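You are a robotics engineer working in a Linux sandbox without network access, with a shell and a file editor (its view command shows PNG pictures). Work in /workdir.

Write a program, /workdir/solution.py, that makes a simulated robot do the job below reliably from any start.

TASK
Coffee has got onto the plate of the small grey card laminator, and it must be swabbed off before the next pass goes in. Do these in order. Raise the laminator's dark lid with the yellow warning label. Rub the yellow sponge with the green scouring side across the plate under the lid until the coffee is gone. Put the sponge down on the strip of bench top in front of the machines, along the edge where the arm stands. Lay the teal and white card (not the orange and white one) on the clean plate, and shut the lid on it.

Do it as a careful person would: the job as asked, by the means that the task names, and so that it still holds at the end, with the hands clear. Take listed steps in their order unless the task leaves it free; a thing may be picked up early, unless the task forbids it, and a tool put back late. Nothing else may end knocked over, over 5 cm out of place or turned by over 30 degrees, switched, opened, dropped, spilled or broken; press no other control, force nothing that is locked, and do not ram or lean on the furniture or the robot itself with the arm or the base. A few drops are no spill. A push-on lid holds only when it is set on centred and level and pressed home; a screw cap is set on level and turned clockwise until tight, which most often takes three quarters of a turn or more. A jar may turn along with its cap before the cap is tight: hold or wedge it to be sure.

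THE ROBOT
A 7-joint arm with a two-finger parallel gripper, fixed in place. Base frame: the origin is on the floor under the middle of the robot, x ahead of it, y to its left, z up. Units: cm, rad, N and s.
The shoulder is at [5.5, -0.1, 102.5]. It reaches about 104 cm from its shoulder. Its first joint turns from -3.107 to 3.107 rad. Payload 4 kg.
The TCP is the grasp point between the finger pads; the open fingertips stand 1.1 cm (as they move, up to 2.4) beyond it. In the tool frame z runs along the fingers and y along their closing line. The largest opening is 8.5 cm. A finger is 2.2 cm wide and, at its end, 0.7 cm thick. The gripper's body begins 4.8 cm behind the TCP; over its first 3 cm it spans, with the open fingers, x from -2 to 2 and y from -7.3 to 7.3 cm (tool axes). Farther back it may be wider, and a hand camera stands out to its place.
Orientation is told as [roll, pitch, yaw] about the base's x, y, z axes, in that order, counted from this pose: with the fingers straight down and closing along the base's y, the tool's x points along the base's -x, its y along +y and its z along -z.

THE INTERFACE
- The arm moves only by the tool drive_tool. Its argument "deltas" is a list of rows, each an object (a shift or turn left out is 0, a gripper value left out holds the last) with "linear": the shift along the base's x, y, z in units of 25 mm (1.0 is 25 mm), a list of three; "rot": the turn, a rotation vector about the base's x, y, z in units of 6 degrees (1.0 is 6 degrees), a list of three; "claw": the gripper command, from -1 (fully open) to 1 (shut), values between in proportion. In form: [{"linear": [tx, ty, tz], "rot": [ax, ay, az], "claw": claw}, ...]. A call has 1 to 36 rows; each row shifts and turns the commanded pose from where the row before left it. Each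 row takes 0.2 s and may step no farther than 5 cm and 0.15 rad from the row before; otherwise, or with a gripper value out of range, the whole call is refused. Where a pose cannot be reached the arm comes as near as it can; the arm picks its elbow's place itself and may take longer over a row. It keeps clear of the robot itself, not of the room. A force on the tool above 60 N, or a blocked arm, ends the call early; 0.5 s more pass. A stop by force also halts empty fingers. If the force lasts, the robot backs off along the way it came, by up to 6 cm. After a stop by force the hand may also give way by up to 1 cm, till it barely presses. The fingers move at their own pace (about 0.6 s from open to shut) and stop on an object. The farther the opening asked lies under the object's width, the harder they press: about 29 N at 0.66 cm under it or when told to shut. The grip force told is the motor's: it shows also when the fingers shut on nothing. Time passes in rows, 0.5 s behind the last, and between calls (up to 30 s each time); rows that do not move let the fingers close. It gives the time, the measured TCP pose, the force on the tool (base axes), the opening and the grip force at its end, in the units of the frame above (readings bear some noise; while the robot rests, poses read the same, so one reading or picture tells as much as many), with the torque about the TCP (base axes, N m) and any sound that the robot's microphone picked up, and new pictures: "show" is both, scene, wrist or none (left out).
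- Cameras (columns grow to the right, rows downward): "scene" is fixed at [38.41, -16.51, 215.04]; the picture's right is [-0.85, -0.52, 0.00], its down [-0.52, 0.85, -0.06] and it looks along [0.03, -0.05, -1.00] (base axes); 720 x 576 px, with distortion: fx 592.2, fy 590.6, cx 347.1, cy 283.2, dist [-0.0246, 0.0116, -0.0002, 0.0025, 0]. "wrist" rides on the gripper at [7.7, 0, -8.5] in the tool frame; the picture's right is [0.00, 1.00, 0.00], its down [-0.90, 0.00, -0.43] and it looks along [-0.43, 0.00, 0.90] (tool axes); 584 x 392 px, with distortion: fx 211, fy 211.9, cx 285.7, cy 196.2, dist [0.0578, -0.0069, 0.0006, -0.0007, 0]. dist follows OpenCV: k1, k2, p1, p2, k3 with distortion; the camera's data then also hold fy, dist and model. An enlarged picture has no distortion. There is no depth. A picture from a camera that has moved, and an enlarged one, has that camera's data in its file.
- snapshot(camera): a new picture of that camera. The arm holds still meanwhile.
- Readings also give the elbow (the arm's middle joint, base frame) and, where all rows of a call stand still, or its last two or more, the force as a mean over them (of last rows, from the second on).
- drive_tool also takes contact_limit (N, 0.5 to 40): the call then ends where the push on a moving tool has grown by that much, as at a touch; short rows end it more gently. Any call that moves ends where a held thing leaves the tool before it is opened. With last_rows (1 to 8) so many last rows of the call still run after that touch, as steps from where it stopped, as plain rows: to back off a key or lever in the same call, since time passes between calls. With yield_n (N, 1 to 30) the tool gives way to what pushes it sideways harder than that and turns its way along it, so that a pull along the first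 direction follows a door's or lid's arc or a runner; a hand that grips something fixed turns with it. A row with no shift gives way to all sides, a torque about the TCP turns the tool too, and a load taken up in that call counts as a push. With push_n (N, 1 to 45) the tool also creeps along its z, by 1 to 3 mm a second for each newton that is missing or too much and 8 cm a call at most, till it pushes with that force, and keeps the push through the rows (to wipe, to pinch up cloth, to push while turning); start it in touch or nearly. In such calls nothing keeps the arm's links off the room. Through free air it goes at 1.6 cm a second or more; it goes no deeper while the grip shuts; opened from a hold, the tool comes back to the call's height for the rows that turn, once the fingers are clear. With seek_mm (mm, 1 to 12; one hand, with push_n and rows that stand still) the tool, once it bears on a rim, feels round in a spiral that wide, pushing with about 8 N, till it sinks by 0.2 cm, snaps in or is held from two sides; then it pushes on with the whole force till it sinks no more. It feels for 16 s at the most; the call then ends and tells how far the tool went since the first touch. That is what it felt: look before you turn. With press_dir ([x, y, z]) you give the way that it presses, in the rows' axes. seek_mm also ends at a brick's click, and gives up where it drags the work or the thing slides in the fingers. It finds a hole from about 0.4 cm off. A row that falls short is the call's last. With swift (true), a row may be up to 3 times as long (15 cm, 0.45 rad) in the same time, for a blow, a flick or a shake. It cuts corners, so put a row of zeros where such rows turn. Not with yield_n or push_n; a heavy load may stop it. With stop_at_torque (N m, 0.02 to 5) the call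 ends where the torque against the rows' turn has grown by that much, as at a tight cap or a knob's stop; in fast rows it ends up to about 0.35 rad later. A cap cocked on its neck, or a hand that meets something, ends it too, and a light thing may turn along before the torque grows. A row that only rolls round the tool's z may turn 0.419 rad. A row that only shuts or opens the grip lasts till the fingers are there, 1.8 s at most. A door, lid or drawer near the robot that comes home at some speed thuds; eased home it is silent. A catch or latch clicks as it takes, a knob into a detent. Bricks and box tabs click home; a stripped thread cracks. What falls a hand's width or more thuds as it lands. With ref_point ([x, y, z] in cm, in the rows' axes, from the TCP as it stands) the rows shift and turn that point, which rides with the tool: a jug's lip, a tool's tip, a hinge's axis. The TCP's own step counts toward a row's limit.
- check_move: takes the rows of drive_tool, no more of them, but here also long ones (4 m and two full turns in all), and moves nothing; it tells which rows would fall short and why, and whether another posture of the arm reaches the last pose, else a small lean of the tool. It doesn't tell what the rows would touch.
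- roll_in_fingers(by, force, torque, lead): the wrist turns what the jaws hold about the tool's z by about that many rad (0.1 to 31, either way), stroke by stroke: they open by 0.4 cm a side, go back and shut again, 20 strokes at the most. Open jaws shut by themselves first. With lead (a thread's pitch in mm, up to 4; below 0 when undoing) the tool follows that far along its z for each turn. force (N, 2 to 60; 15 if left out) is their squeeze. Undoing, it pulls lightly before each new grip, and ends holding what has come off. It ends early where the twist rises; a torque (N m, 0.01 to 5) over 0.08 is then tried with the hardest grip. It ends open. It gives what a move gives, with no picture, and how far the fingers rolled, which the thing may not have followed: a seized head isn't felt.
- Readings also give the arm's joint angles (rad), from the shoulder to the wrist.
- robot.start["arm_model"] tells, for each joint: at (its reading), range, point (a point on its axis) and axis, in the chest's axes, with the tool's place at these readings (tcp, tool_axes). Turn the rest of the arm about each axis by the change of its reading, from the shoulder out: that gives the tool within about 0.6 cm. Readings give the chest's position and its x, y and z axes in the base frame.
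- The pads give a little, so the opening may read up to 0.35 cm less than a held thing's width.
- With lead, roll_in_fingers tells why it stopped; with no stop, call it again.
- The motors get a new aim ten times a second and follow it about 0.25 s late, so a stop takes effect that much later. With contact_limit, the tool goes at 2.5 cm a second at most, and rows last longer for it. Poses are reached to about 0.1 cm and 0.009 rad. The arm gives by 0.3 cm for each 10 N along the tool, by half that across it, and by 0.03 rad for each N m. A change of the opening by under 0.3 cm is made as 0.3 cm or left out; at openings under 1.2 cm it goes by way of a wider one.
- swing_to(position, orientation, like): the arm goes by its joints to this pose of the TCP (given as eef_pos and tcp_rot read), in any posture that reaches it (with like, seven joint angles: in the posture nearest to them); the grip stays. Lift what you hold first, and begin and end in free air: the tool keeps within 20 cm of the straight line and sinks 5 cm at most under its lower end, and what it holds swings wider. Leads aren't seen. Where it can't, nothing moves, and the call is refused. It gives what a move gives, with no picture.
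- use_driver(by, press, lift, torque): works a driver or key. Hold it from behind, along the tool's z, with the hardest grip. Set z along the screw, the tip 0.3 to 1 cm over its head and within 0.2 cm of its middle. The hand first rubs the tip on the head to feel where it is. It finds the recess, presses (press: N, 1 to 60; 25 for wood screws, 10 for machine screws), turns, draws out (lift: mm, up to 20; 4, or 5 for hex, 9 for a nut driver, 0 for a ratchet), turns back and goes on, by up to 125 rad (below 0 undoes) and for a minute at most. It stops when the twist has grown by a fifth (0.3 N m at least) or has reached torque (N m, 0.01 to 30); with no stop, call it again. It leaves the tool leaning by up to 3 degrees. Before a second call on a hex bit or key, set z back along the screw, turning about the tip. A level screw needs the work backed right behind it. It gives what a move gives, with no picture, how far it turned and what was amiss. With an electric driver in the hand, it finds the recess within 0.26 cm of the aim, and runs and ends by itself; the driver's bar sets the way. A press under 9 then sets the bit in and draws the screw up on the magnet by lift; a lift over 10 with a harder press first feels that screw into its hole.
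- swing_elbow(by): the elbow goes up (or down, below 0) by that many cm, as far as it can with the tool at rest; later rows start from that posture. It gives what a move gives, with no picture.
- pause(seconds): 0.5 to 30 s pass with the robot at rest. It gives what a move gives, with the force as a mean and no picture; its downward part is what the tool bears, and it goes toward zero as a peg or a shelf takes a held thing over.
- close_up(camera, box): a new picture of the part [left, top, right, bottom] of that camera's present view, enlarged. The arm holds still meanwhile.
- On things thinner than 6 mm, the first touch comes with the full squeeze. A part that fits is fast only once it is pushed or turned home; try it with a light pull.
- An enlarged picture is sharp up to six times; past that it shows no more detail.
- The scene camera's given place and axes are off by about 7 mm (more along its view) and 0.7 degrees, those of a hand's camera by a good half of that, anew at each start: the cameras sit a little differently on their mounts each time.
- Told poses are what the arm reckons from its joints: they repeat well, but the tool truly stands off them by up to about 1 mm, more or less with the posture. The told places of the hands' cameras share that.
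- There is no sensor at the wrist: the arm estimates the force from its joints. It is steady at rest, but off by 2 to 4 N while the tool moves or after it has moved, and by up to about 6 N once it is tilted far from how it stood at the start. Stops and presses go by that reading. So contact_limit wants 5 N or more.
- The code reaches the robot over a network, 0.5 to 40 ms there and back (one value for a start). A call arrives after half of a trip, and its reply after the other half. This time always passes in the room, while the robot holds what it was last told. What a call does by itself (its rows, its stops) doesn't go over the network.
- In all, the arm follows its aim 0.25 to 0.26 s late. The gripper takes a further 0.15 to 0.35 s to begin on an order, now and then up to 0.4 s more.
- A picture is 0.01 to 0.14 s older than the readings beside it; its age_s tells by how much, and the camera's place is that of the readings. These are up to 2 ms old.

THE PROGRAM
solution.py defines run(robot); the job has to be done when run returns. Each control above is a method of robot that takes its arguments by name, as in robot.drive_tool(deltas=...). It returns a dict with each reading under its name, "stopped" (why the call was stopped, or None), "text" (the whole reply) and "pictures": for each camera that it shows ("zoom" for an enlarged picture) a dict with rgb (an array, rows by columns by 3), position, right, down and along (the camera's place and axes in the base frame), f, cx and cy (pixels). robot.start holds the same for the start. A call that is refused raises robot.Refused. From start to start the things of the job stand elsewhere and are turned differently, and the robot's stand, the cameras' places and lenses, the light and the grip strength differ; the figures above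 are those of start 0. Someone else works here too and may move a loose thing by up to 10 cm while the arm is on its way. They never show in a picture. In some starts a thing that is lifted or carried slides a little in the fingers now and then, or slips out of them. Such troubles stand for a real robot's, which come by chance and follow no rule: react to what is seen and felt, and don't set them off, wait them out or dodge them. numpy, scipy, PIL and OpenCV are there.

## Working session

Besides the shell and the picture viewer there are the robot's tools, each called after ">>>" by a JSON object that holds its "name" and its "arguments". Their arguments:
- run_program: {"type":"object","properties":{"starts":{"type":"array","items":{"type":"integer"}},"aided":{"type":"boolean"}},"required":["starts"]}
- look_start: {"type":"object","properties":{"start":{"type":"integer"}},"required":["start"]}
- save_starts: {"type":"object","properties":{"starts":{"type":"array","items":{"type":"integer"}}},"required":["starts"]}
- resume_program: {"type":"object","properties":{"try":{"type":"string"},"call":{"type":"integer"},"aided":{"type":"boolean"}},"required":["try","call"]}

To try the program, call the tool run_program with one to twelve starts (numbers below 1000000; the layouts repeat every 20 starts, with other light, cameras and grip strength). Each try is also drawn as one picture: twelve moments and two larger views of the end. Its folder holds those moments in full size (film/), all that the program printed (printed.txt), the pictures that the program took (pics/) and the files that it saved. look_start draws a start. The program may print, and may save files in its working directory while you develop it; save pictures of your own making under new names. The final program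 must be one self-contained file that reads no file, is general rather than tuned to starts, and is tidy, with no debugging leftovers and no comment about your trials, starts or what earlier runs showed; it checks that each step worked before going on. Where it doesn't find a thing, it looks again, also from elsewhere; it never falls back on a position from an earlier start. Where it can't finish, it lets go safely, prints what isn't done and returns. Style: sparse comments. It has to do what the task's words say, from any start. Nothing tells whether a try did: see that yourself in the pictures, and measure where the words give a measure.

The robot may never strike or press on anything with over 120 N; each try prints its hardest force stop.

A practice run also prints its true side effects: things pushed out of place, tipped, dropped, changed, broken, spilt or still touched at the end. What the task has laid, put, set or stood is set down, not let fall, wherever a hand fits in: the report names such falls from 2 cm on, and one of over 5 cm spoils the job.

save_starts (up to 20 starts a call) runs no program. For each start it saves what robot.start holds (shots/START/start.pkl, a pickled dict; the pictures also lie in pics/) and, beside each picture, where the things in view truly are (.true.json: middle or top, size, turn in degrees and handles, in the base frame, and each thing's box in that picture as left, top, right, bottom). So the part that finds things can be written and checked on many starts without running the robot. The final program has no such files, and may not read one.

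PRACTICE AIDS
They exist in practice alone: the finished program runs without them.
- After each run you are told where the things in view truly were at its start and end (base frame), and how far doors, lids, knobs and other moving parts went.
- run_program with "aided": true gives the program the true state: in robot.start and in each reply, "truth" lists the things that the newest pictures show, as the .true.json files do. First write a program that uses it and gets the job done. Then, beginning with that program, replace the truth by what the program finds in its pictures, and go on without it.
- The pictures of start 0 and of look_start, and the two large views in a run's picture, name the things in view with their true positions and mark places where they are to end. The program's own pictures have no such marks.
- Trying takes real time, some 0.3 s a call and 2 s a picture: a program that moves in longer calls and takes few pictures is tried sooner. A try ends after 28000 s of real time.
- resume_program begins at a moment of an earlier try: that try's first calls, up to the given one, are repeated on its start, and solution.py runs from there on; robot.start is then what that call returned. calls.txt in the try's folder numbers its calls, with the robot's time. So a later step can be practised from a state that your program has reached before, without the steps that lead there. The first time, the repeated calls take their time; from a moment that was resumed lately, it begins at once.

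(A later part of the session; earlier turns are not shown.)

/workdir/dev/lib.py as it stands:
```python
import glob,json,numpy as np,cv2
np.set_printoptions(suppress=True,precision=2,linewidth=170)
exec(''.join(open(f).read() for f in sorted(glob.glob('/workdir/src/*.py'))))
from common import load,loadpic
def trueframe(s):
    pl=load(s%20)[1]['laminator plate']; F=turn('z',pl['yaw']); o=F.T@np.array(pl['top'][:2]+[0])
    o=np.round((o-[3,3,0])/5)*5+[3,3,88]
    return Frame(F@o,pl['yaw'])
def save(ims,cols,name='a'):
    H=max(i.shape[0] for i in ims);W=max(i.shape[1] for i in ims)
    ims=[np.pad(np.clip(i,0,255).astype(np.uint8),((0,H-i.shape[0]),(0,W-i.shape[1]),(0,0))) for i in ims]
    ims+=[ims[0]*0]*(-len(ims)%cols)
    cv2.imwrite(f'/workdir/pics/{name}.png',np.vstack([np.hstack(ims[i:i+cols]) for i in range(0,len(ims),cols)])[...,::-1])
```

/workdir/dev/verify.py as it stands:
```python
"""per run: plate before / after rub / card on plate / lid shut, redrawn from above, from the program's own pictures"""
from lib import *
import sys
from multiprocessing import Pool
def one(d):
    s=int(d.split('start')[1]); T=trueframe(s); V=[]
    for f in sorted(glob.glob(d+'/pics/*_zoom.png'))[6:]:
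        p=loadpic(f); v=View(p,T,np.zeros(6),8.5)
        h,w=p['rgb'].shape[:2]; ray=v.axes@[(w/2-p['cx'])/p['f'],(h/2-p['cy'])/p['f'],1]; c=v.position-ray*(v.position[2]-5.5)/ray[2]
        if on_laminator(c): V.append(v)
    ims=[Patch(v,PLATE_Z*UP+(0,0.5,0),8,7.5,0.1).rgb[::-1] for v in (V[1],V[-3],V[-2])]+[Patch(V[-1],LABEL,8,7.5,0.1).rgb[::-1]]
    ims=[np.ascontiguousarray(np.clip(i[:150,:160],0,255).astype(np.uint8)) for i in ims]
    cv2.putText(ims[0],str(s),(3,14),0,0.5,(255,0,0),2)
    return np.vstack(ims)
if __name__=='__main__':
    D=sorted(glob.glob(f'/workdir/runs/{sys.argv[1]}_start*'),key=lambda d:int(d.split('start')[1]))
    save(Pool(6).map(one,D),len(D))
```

>>> {"name": "run_program", "arguments": {"starts": [7300,7301,7302,7303,7304,7305,7306,7307,7308,7309]}}

```text
start 7300: the program ran to its end; ended at 334 s after 197 calls; force stops 0; side effects: none; picture: runs/034_start7300/film.png
truly, at the start (base frame, cm): card laminator hot lid middle [24.8, -71.5, 94.9], turned to -0.0 degrees (shut 0.0, open 95.0); sponge middle [16.3, -43.6, 89.6]; binding bench front top [72.5, 12.4, 88.0], turned -135.0 degrees; archive pass middle [5.5, -49.3, 88.0], turned 176.0 degrees; laminator plate top [24.8, -71.4, 93.5], turned -135.0 degrees
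truly, at the end (base frame, cm): card laminator hot lid middle [24.8, -71.5, 94.9], turned to -0.0 degrees (shut 0.0, open 95.0); sponge middle [17.9, -42.3, 89.6]; binding bench front top [72.5, 12.4, 88.0], turned -135.0 degrees; laminator plate top [24.7, -71.4, 93.5], turned -135.0 degrees; card laminator power switch middle [9.9, -72.7, 91.0], slid to 0.0 (shut 0.0, open 1.2); shelf card middle [-5.3, -65.4, 88.0], turned -144.0 degrees; card laminator start key middle [14.0, -77.9, 93.8], slid to -0.0 (shut 0.0, open 0.2); card laminator middle [21.6, -75.3, 91.8], turned -135.0 degrees; staple cartridge middle [32.9, -25.8, 88.9], turned -133.0 degrees
truly, parts that move: card laminator hot lid turns from 0 (shut) to 95 (open) degrees: -0 at the start, -0 to 93 on the way, -0 at the end; card laminator power switch slides from 0 (shut) to 12 (open) mm: 0 at the start, 0 to 0 on the way, 0 at the end; card laminator start key slides from 0 (shut) to 2 (open) mm: -0 at the start, -0 to -0 on the way, -0 at the end; cover drawer slides from 0 (shut) to 343 (open) mm: 0 at the start, 0 to 0 on the way, 0 at the end; electric stapler magazine cover turns from 0 (shut) to 95 (open) degrees: -0 at the start, -0 to -0 on the way, -0 at the end; pencil drawer slides from 0 (shut) to 343 (open) mm: 0 at the start, 0 to 0 on the way, 0 at the end; electric stapler staple key slides from 0 (shut) to 2 (open) mm: -0 at the start, -0 to -0 on the way, -0 at the end
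The job is done.

start 7301: the program ran to its end; ended at 313 s after 181 calls; force stops 0; side effects: none; picture: runs/034_start7301/film.png
truly, at the start (base frame, cm): card laminator hot lid middle [21.3, -68.0, 94.9], turned to -0.0 degrees (shut 0.0, open 95.0); sponge middle [13.7, -36.2, 89.6]; binding bench front top [68.9, 15.9, 88.0], turned -135.0 degrees; archive pass middle [8.2, -53.6, 88.0], turned -106.0 degrees; laminator plate top [21.2, -67.9, 93.5], turned -135.0 degrees; staple cartridge middle [29.3, -22.3, 88.9], turned -133.0 degrees
truly, at the end (base frame, cm): card laminator hot lid middle [21.3, -67.9, 94.9], turned to -0.0 degrees (shut 0.0, open 95.0); sponge middle [13.2, -40.1, 89.6]; binding bench front top [68.9, 15.9, 88.0], turned -135.0 degrees; laminator plate top [21.2, -67.9, 93.5], turned -135.0 degrees; card laminator power switch middle [6.3, -69.1, 91.0], slid to 0.0 (shut 0.0, open 1.2); shelf card middle [-8.8, -61.9, 88.0], turned -144.0 degrees; card laminator start key middle [10.5, -74.4, 93.8], slid to -0.0 (shut 0.0, open 0.2); card laminator middle [18.0, -71.8, 91.8], turned -135.0 degrees; staple cartridge middle [29.3, -22.3, 88.9], turned -133.0 degrees
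truly, parts that move: card laminator hot lid turns from 0 (shut) to 95 (open) degrees: -0 at the start, -0 to 92.3 on the way, -0 at the end; card laminator power switch slides from 0 (shut) to 12 (open) mm: 0 at the start, 0 to 0 on the way, 0 at the end; card laminator start key slides from 0 (shut) to 2 (open) mm: -0 at the start, -0 to -0 on the way, -0 at the end; cover drawer slides from 0 (shut) to 343 (open) mm: 0 at the start, 0 to 0 on the way, 0 at the end; electric stapler magazine cover turns from 0 (shut) to 95 (open) degrees: -0 at the start, -0 to -0 on the way, -0 at the end; pencil drawer slides from 0 (shut) to 343 (open) mm: 0 at the start, 0 to 0 on the way, 0 at the end
The job is done.

start 7302: the program ran to its end; ended at 316 s after 187 calls; force stops 0; side effects: none; picture: runs/034_start7302/film.png
truly, at the start (base frame, cm): card laminator hot lid middle [17.8, -78.6, 94.9], turned to -0.0 degrees (shut 0.0, open 95.0); sponge middle [12.8, -55.4, 89.6]; binding bench front top [65.4, 5.3, 88.0], turned -135.0 degrees; archive pass middle [7.8, -47.5, 88.0], turned -159.0 degrees; laminator plate top [17.7, -78.5, 93.5], turned -135.0 degrees; staple cartridge middle [25.8, -32.9, 88.9], turned -133.0 degrees; cancelling perforator lever middle [70.9, -27.1, 122.0], turned to -0.0 degrees (shut 0.0, open 52.0); electric stapler staple key middle [55.9, -46.0, 100.8], slid to -0.0 (shut 0.0, open 0.2)
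truly, at the end (base frame, cm): card laminator hot lid middle [17.7, -78.5, 94.9], turned to -0.0 degrees (shut 0.0, open 95.0); sponge middle [20.3, -40.3, 89.6]; binding bench front top [65.4, 5.3, 88.0], turned -135.0 degrees; laminator plate top [17.7, -78.5, 93.5], turned -135.0 degrees; staple cartridge middle [25.8, -32.9, 88.9], turned -133.0 degrees; electric stapler staple key middle [55.9, -46.0, 100.8], slid to -0.0 (shut 0.0, open 0.2); electric stapler middle [44.6, -50.2, 94.2], turned -135.0 degrees; electric stapler magazine cover middle [51.7, -57.3, 92.8], turned to -0.0 degrees (shut 0.0, open 95.0)
truly, parts that move: card laminator hot lid turns from 0 (shut) to 95 (open) degrees: -0 at the start, -0 to 92.5 on the way, -0 at the end; cancelling perforator lever turns from 0 (shut) to 52 (open) degrees: -0 at the start, -0 to -0 on the way, -0 at the end; electric stapler staple key slides from 0 (shut) to 2 (open) mm: -0 at the start, -0 to -0 on the way, -0 at the end; card laminator power switch slides from 0 (shut) to 12 (open) mm: 0 at the start, 0 to 0 on the way, 0 at the end; card laminator start key slides from 0 (shut) to 2 (open) mm: -0 at the start, -0 to -0 on the way, -0 at the end; electric stapler magazine cover turns from 0 (shut) to 95 (open) degrees: -0 at the start, -0 to -0 on the way, -0 at the end; pencil drawer slides from 0 (shut) to 343 (open) mm: 0 at the start, 0 to 0 on the way, 0 at the end; cover drawer slides from 0 (shut) to 343 (open) mm: 0 at the start, 0 to 0 on the way, 0 at the end
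The job is done.

start 7303: the program ran to its end; ended at 330 s after 201 calls; force stops 0; side effects: none; picture: runs/034_start7303/film.png
truly, at the start (base frame, cm): card laminator hot lid middle [21.3, -75.0, 94.9], turned to -0.0 degrees (shut 0.0, open 95.0); sponge middle [19.3, -40.8, 89.6]; binding bench front top [68.9, 8.8, 88.0], turned -135.0 degrees; archive pass middle [4.0, -53.6, 88.0], turned -59.0 degrees; laminator plate top [21.2, -75.0, 93.5], turned -135.0 degrees; staple cartridge middle [29.3, -29.3, 88.9], turned -133.0 degrees
truly, at the end (base frame, cm): card laminator hot lid middle [21.3, -75.0, 94.9], turned to -0.0 degrees (shut 0.0, open 95.0); sponge middle [15.4, -44.7, 89.6]; binding bench front top [68.9, 8.8, 88.0], turned -135.0 degrees; laminator plate top [21.2, -74.9, 93.5], turned -135.0 degrees; card laminator power switch middle [6.3, -76.2, 91.0], slid to 0.0 (shut 0.0, open 1.2); staple cartridge middle [29.3, -29.3, 88.9], turned -133.0 degrees; card laminator start key middle [10.4, -81.5, 93.8], slid to -0.0 (shut 0.0, open 0.2); shelf card middle [-8.8, -68.9, 88.0], turned -144.0 degrees; card laminator middle [18.0, -78.8, 91.8], turned -135.0 degrees
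truly, parts that move: card laminator hot lid turns from 0 (shut) to 95 (open) degrees: -0 at the start, -0 to 93.7 on the way, -0 at the end; card laminator power switch slides from 0 (shut) to 12 (open) mm: 0 at the start, 0 to 0 on the way, 0 at the end; card laminator start key slides from 0 (shut) to 2 (open) mm: -0 at the start, -0 to -0 on the way, -0 at the end; cover drawer slides from 0 (shut) to 343 (open) mm: 0 at the start, 0 to 0 on the way, 0 at the end; electric stapler magazine cover turns from 0 (shut) to 95 (open) degrees: -0 at the start, -0 to -0 on the way, -0 at the end; pencil drawer slides from 0 (shut) to 343 (open) mm: 0 at the start, 0 to 0 on the way, 0 at the end; electric stapler staple key slides from 0 (shut) to 2 (open) mm: -0 at the start, -0 to -0 on the way, -0 at the end
The job is done.

start 7304: the program ran to its end; ended at 317 s after 179 calls; force stops 0; side effects: none; picture: runs/034_start7304/film.png
truly, at the start (base frame, cm): card laminator hot lid middle [21.3, -75.0, 94.9], turned to -0.0 degrees (shut 0.0, open 95.0); sponge middle [17.7, -43.3, 89.6]; binding bench front top [68.9, 8.9, 88.0], turned -135.0 degrees; archive pass middle [10.2, -60.4, 88.0], turned 127.0 degrees; laminator plate top [21.2, -74.9, 93.5], turned -135.0 degrees
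truly, at the end (base frame, cm): card laminator hot lid middle [21.3, -75.0, 94.9], turned to -0.0 degrees (shut 0.0, open 95.0); sponge middle [13.3, -46.9, 89.6]; binding bench front top [68.9, 8.9, 88.0], turned -135.0 degrees; laminator plate top [21.2, -74.9, 93.5], turned -135.0 degrees; card laminator power switch middle [6.3, -76.2, 91.0], slid to 0.0 (shut 0.0, open 1.2); shelf card middle [-8.8, -68.9, 88.0], turned -144.0 degrees; card laminator start key middle [10.5, -81.4, 93.8], slid to -0.0 (shut 0.0, open 0.2); card laminator middle [18.0, -78.8, 91.8], turned -135.0 degrees; staple cartridge middle [29.4, -29.3, 88.9], turned -133.0 degrees
truly, parts that move: card laminator hot lid turns from 0 (shut) to 95 (open) degrees: -0 at the start, -0 to 92.1 on the way, -0 at the end; card laminator power switch slides from 0 (shut) to 12 (open) mm: 0 at the start, 0 to 0 on the way, 0 at the end; card laminator start key slides from 0 (shut) to 2 (open) mm: -0 at the start, -0 to -0 on the way, -0 at the end; cover drawer slides from 0 (shut) to 343 (open) mm: 0 at the start, 0 to 0 on the way, 0 at the end; electric stapler magazine cover turns from 0 (shut) to 95 (open) degrees: -0 at the start, -0 to -0 on the way, -0 at the end; pencil drawer slides from 0 (shut) to 343 (open) mm: 0 at the start, 0 to 0 on the way, 0 at the end; electric stapler staple key slides from 0 (shut) to 2 (open) mm: -0 at the start, -0 to -0 on the way, -0 at the end
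The job is done.

start 7305: the program ran to its end; ended at 336 s after 201 calls; force stops 0; side effects: none; picture: runs/034_start7305/film.png
truly, at the start (base frame, cm): card laminator hot lid middle [24.8, -71.5, 94.9], turned to -0.0 degrees (shut 0.0, open 95.0); sponge middle [20.0, -41.2, 89.6]; binding bench front top [72.5, 12.4, 88.0], turned -135.0 degrees; archive pass middle [1.4, -54.7, 88.0], turned 179.0 degrees; laminator plate top [24.8, -71.4, 93.5], turned -135.0 degrees; staple cartridge middle [32.9, -25.8, 88.9], turned -133.0 degrees; electric stapler staple key middle [62.9, -38.9, 100.8], slid to -0.0 (shut 0.0, open 0.2); cancelling perforator lever middle [78.0, -20.0, 122.0], turned to -0.0 degrees (shut 0.0, open 52.0)
truly, at the end (base frame, cm): card laminator hot lid middle [24.8, -71.5, 94.9], turned to -0.0 degrees (shut 0.0, open 95.0); sponge middle [16.8, -43.6, 89.6]; binding bench front top [72.5, 12.4, 88.0], turned -135.0 degrees; laminator plate top [24.8, -71.4, 93.5], turned -135.0 degrees; card laminator power switch middle [9.9, -72.6, 91.0], slid to 0.0 (shut 0.0, open 1.2); shelf card middle [-5.3, -65.4, 88.0], turned -144.0 degrees; card laminator start key middle [14.0, -77.9, 93.8], slid to -0.0 (shut 0.0, open 0.2); card laminator middle [21.6, -75.3, 91.8], turned -135.0 degrees; staple cartridge middle [32.9, -25.8, 88.9], turned -133.0 degrees
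truly, parts that move: card laminator hot lid turns from 0 (shut) to 95 (open) degrees: -0 at the start, -0 to 93 on the way, -0 at the end; electric stapler staple key slides from 0 (shut) to 2 (open) mm: -0 at the start, -0 to -0 on the way, -0 at the end; cancelling perforator lever turns from 0 (shut) to 52 (open) degrees: -0 at the start, -0 to -0 on the way, -0 at the end; card laminator power switch slides from 0 (shut) to 12 (open) mm: 0 at the start, 0 to 0 on the way, 0 at the end; card laminator start key slides from 0 (shut) to 2 (open) mm: -0 at the start, -0 to -0 on the way, -0 at the end; electric stapler magazine cover turns from 0 (shut) to 95 (open) degrees: -0 at the start, -0 to -0 on the way, -0 at the end; cover drawer slides from 0 (shut) to 343 (open) mm: 0 at the start, 0 to 0 on the way, 0 at the end; pencil drawer slides from 0 (shut) to 343 (open) mm: 0 at the start, 0 to 0 on the way, 0 at the end
The job is done.

start 7306: the program ran to its end; ended at 330 s after 182 calls; force stops 0; side effects: none; picture: runs/034_start7306/film.png
truly, at the start (base frame, cm): card laminator hot lid middle [68.1, -43.0, 94.9], turned to -0.0 degrees (shut 0.0, open 95.0); sponge middle [49.2, -31.7, 89.6]; binding bench front top [42.5, 50.0, 88.0], turned -90.0 degrees; archive pass middle [43.4, -47.6, 88.0], turned -65.0 degrees; laminator plate top [68.0, -43.0, 93.5], turned -90.0 degrees; staple cartridge middle [41.5, -5.0, 88.9], turned -88.0 degrees; cancelling perforator lever middle [69.3, 31.0, 122.0], turned to -0.0 degrees (shut 0.0, open 52.0); electric stapler staple key middle [72.0, 7.0, 100.8], slid to -0.0 (shut 0.0, open 0.2)
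truly, at the end (base frame, cm): card laminator hot lid middle [68.1, -43.0, 94.9], turned to -0.0 degrees (shut 0.0, open 95.0); sponge middle [42.4, -30.6, 89.6]; binding bench front top [42.5, 50.0, 88.0], turned -90.0 degrees; laminator plate top [68.0, -43.0, 93.5], turned -90.0 degrees; card laminator power switch middle [58.3, -54.4, 91.0], slid to 0.0 (shut 0.0, open 1.2); shelf card middle [42.5, -60.0, 88.0], turned -99.0 degrees; card laminator start key middle [65.0, -55.2, 93.8], slid to -0.0 (shut 0.0, open 0.2); card laminator middle [68.5, -48.0, 91.8], turned -90.0 degrees; staple cartridge middle [41.5, -5.0, 88.9], turned -88.0 degrees
truly, parts that move: card laminator hot lid turns from 0 (shut) to 95 (open) degrees: -0 at the start, -0 to 91.3 on the way, -0 at the end; cancelling perforator lever turns from 0 (shut) to 52 (open) degrees: -0 at the start, -0 to -0 on the way, -0 at the end; electric stapler staple key slides from 0 (shut) to 2 (open) mm: -0 at the start, -0 to -0 on the way, -0 at the end; card laminator power switch slides from 0 (shut) to 12 (open) mm: 0 at the start, 0 to 0 on the way, 0 at the end; card laminator start key slides from 0 (shut) to 2 (open) mm: -0 at the start, -0 to -0 on the way, -0 at the end; cover drawer slides from 0 (shut) to 343 (open) mm: 0 at the start, 0 to 0 on the way, 0 at the end; electric stapler magazine cover turns from 0 (shut) to 95 (open) degrees: -0 at the start, -0 to -0 on the way, -0 at the end; pencil drawer slides from 0 (shut) to 343 (open) mm: 0 at the start, 0 to 0 on the way, 0 at the end
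The job is done.

start 7307: the program ran to its end; ended at 318 s after 181 calls; force stops 0; side effects: none; picture: runs/034_start7307/film.png
truly, at the start (base frame, cm): card laminator hot lid middle [21.3, -75.0, 94.9], turned to -0.0 degrees (shut 0.0, open 95.0); sponge middle [16.1, -51.1, 89.6]; binding bench front top [68.9, 8.9, 88.0], turned -135.0 degrees; archive pass middle [6.9, -54.7, 88.0], turned -166.0 degrees; laminator plate top [21.2, -74.9, 93.5], turned -135.0 degrees; staple cartridge middle [29.4, -29.3, 88.9], turned -133.0 degrees
truly, at the end (base frame, cm): card laminator hot lid middle [21.3, -75.0, 94.9], turned to -0.0 degrees (shut 0.0, open 95.0); sponge middle [16.4, -44.1, 89.6]; binding bench front top [68.9, 8.9, 88.0], turned -135.0 degrees; laminator plate top [21.2, -74.9, 93.5], turned -135.0 degrees; staple cartridge middle [29.4, -29.3, 88.9], turned -133.0 degrees; card laminator power switch middle [6.3, -76.2, 91.0], slid to 0.0 (shut 0.0, open 1.2); card laminator middle [18.0, -78.8, 91.8], turned -135.0 degrees; card laminator start key middle [10.5, -81.5, 93.8], slid to -0.0 (shut 0.0, open 0.2); shelf card middle [-8.8, -68.9, 88.0], turned -144.0 degrees
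truly, parts that move: card laminator hot lid turns from 0 (shut) to 95 (open) degrees: -0 at the start, -0 to 93.1 on the way, -0 at the end; card laminator power switch slides from 0 (shut) to 12 (open) mm: 0 at the start, 0 to 0 on the way, 0 at the end; card laminator start key slides from 0 (shut) to 2 (open) mm: -0 at the start, -0 to -0 on the way, -0 at the end; cover drawer slides from 0 (shut) to 343 (open) mm: 0 at the start, 0 to 0 on the way, 0 at the end; electric stapler magazine cover turns from 0 (shut) to 95 (open) degrees: -0 at the start, -0 to -0 on the way, -0 at the end; pencil drawer slides from 0 (shut) to 343 (open) mm: 0 at the start, 0 to 0 on the way, 0 at the end; electric stapler staple key slides from 0 (shut) to 2 (open) mm: -0 at the start, -0 to -0 on the way, -0 at the end
The job is done.

start 7308: the program ran to its end; ended at 312 s after 179 calls; force stops 0; side effects: none; picture: runs/034_start7308/film.png
truly, at the start (base frame, cm): card laminator hot lid middle [68.1, -43.0, 94.9], turned to -0.0 degrees (shut 0.0, open 95.0); sponge middle [45.9, -35.5, 89.6]; binding bench front top [42.5, 50.0, 88.0], turned -90.0 degrees; archive pass middle [45.8, -51.4, 88.0], turned 161.0 degrees; laminator plate top [68.0, -43.0, 93.5], turned -90.0 degrees; staple cartridge middle [41.5, -5.0, 88.9], turned -88.0 degrees
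truly, at the end (base frame, cm): card laminator hot lid middle [68.1, -43.0, 94.9], turned to -0.0 degrees (shut 0.0, open 95.0); sponge middle [42.7, -30.3, 89.6]; binding bench front top [42.5, 50.0, 88.0], turned -90.0 degrees; laminator plate top [68.0, -43.0, 93.5], turned -90.0 degrees; card laminator power switch middle [58.3, -54.4, 91.0], slid to 0.0 (shut 0.0, open 1.2); shelf card middle [42.5, -60.0, 88.0], turned -99.0 degrees; card laminator start key middle [65.0, -55.2, 93.8], slid to -0.0 (shut 0.0, open 0.2); card laminator middle [68.5, -48.0, 91.8], turned -90.0 degrees; staple cartridge middle [41.5, -5.0, 88.9], turned -88.0 degrees
truly, parts that move: card laminator hot lid turns from 0 (shut) to 95 (open) degrees: -0 at the start, -0 to 93.9 on the way, -0 at the end; card laminator power switch slides from 0 (shut) to 12 (open) mm: 0 at the start, 0 to 0 on the way, 0 at the end; card laminator start key slides from 0 (shut) to 2 (open) mm: -0 at the start, -0 to -0 on the way, -0 at the end; cover drawer slides from 0 (shut) to 343 (open) mm: 0 at the start, 0 to 0 on the way, 0 at the end; electric stapler magazine cover turns from 0 (shut) to 95 (open) degrees: -0 at the start, -0 to -0 on the way, -0 at the end; pencil drawer slides from 0 (shut) to 343 (open) mm: 0 at the start, 0 to 0 on the way, 0 at the end; electric stapler staple key slides from 0 (shut) to 2 (open) mm: -0 at the start, -0 to -0 on the way, -0 at the end
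The job is done.

start 7309: the program ran to its end; ended at 302 s after 178 calls; force stops 0; side effects: none; picture: runs/034_start7309/film.png
truly, at the start (base frame, cm): card laminator hot lid middle [24.8, -78.6, 94.9], turned to -0.0 degrees (shut 0.0, open 95.0); sponge middle [19.9, -47.7, 89.6]; binding bench front top [72.5, 5.3, 88.0], turned -135.0 degrees; archive pass middle [17.3, -56.1, 88.0], turned 9.0 degrees; laminator plate top [24.7, -78.5, 93.5], turned -135.0 degrees; staple cartridge middle [32.9, -32.9, 88.9], turned -133.0 degrees; electric stapler staple key middle [62.9, -46.0, 100.8], slid to -0.0 (shut 0.0, open 0.2); cancelling perforator lever middle [78.0, -27.1, 122.0], turned to -0.0 degrees (shut 0.0, open 52.0); electric stapler middle [51.6, -50.2, 94.2], turned -135.0 degrees
truly, at the end (base frame, cm): card laminator hot lid middle [24.8, -78.5, 94.9], turned to -0.0 degrees (shut 0.0, open 95.0); sponge middle [23.2, -44.2, 89.6]; binding bench front top [72.5, 5.3, 88.0], turned -135.0 degrees; laminator plate top [24.7, -78.5, 93.5], turned -135.0 degrees; staple cartridge middle [32.9, -32.9, 88.9], turned -133.0 degrees; card laminator power switch middle [9.8, -79.7, 91.0], slid to 0.0 (shut 0.0, open 1.2); card laminator middle [21.5, -82.4, 91.8], turned -135.0 degrees; card laminator start key middle [14.0, -85.0, 93.8], slid to -0.0 (shut 0.0, open 0.2); shelf card middle [-5.3, -72.5, 88.0], turned -144.0 degrees
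truly, parts that move: card laminator hot lid turns from 0 (shut) to 95 (open) degrees: -0 at the start, -0 to 93.3 on the way, -0 at the end; electric stapler staple key slides from 0 (shut) to 2 (open) mm: -0 at the start, -0 to -0 on the way, -0 at the end; cancelling perforator lever turns from 0 (shut) to 52 (open) degrees: -0 at the start, -0 to -0 on the way, -0 at the end; card laminator power switch slides from 0 (shut) to 12 (open) mm: 0 at the start, 0 to 0 on the way, 0 at the end; card laminator start key slides from 0 (shut) to 2 (open) mm: -0 at the start, -0 to -0 on the way, -0 at the end; cover drawer slides from 0 (shut) to 343 (open) mm: 0 at the start, 0 to 0 on the way, 0 at the end; electric stapler magazine cover turns from 0 (shut) to 95 (open) degrees: -0 at the start, -0 to -0 on the way, -0 at the end; pencil drawer slides from 0 (shut) to 343 (open) mm: 0 at the start, 0 to 0 on the way, 0 at the end
The job is done.
```

```bash
cd /workdir/dev && python3 verify.py 034 && cp ../pics/a.png ../pics/verify034.png; echo done
```

```text
done
```

View /workdir/pics/verify034.png

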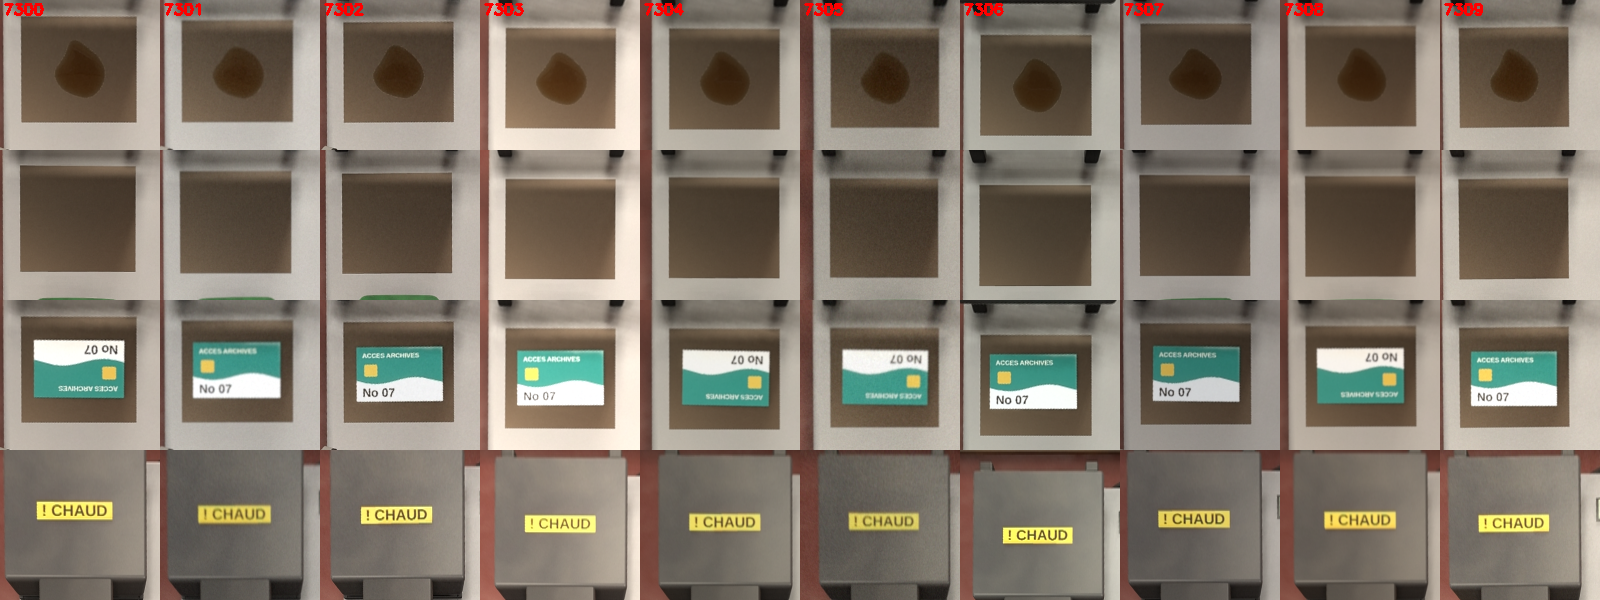

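```bash
cd /workdir && python3 - <<'E'
import glob,itertools
for d in ['033_start5210','033_start5218','033_start5219','033_start5212']:
    L=[l.split() for l in open(f'runs/{d}/calls.txt') if l[0].isdigit()]
    L=[(float(l[1]),l[3][:2]) for l in L if l[3]!='pause' and float(l[1])>165]
    print(d,' '.join(f"{k}{len(g)}"+(f"@{g[0][0]:.0f}" if k=='dr' else '') for k,g in ((k,list(g)) for k,g in itertools.groupby(L,key=lambda x:x[1]))))
E
cat src/*.py | diff - solution.py && diff solution.py runs/034_start7300/solution.py && echo "final file = tested file"; python3 -c "
import cv2; cv2.imwrite('pics/a.png',cv2.imread('runs/033_start5218/film.png')[200:600])"
```

```text
033_start5210 sn1 sw1 dr2@169 cl1 dr7@172 sw1 cl1 sw1 dr2@193 cl1 dr7@196 sw1 cl1 sw2 cl1 dr6@219 sw4 dr6@239 sw2 cl1 dr1@260 sw1 dr24@264 sw1 cl1 sw1 cl1 sw1
033_start5218 dr7@165 sw1 cl1 sw1 sn1 sw1 dr2@191 cl1 dr7@194 sw1 cl1 sw1 dr2@217 cl1 dr7@220 sw1 cl1 sw2 cl1 dr6@243 sw7 dr2@264 sw1 cl1 sw1 sn1 sw1 dr2@279 cl1 dr2@282 sw1 cl1 sw1 sn1 sw1 dr2@294 cl1 dr7@296 sw1 cl1 sw1 dr2@320 cl1 dr7@323 sw1 cl1 sw1 cl1 dr6@349 sw4 dr6@373 sw2 cl1 dr1@394 sw1 dr25@398 sw1 cl1 sw1 cl1 sw1
033_start5219 dr1@168 cl1 sn1 dr5@173 sw1 cl1 sw1 sn1 sw1 cl1 sw1 sn1 sw1 dr2@198 cl1 dr7@201 sw1 cl1 sw1 sn1 sw1 dr2@224 cl1 dr7@227 sw1 cl1 sw1 dr2@251 cl1 dr7@253 sw1 cl1 sw2 cl1 dr6@276 sw4 dr6@296 sw2 cl1 dr1@318 sw1 dr26@322 sw1 cl1 sw1 cl1 sw1
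033_start5212 dr3@166 sw1 cl1 sw1 sn1 sw1 cl1 sw1 sn1 sw1 dr2@196 cl1 dr7@199 sw1 cl1 sw1 sn1 sw1 dr2@222 cl1 dr7@225 sw1 cl1 sw1 dr2@247 cl1 dr7@250 sw1 cl1 sw2 cl1 dr6@274 sw4 dr6@294 sw2 cl1 dr1@315 sw1 dr23@319 sw1 cl1 sw1 cl1 sw1
final file = tested file
```

View /workdir/pics/a.png

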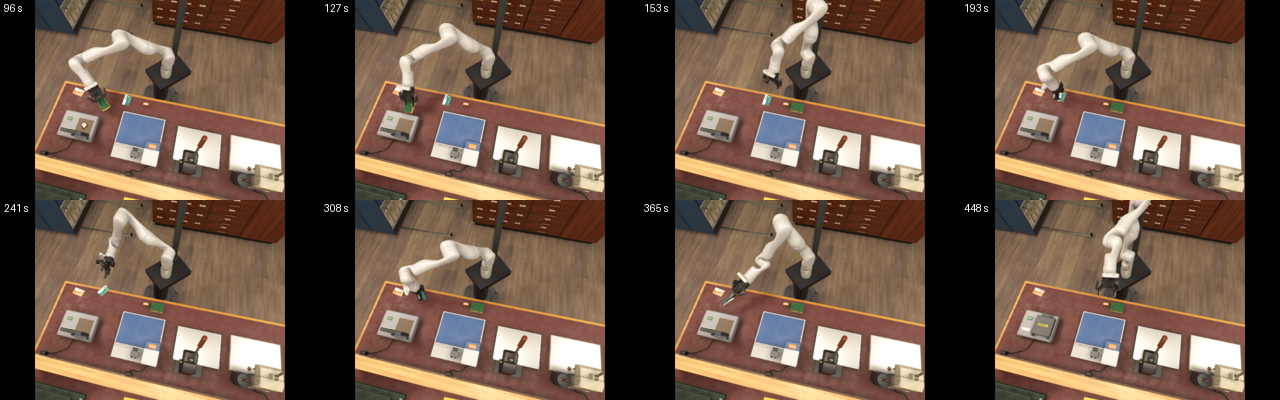

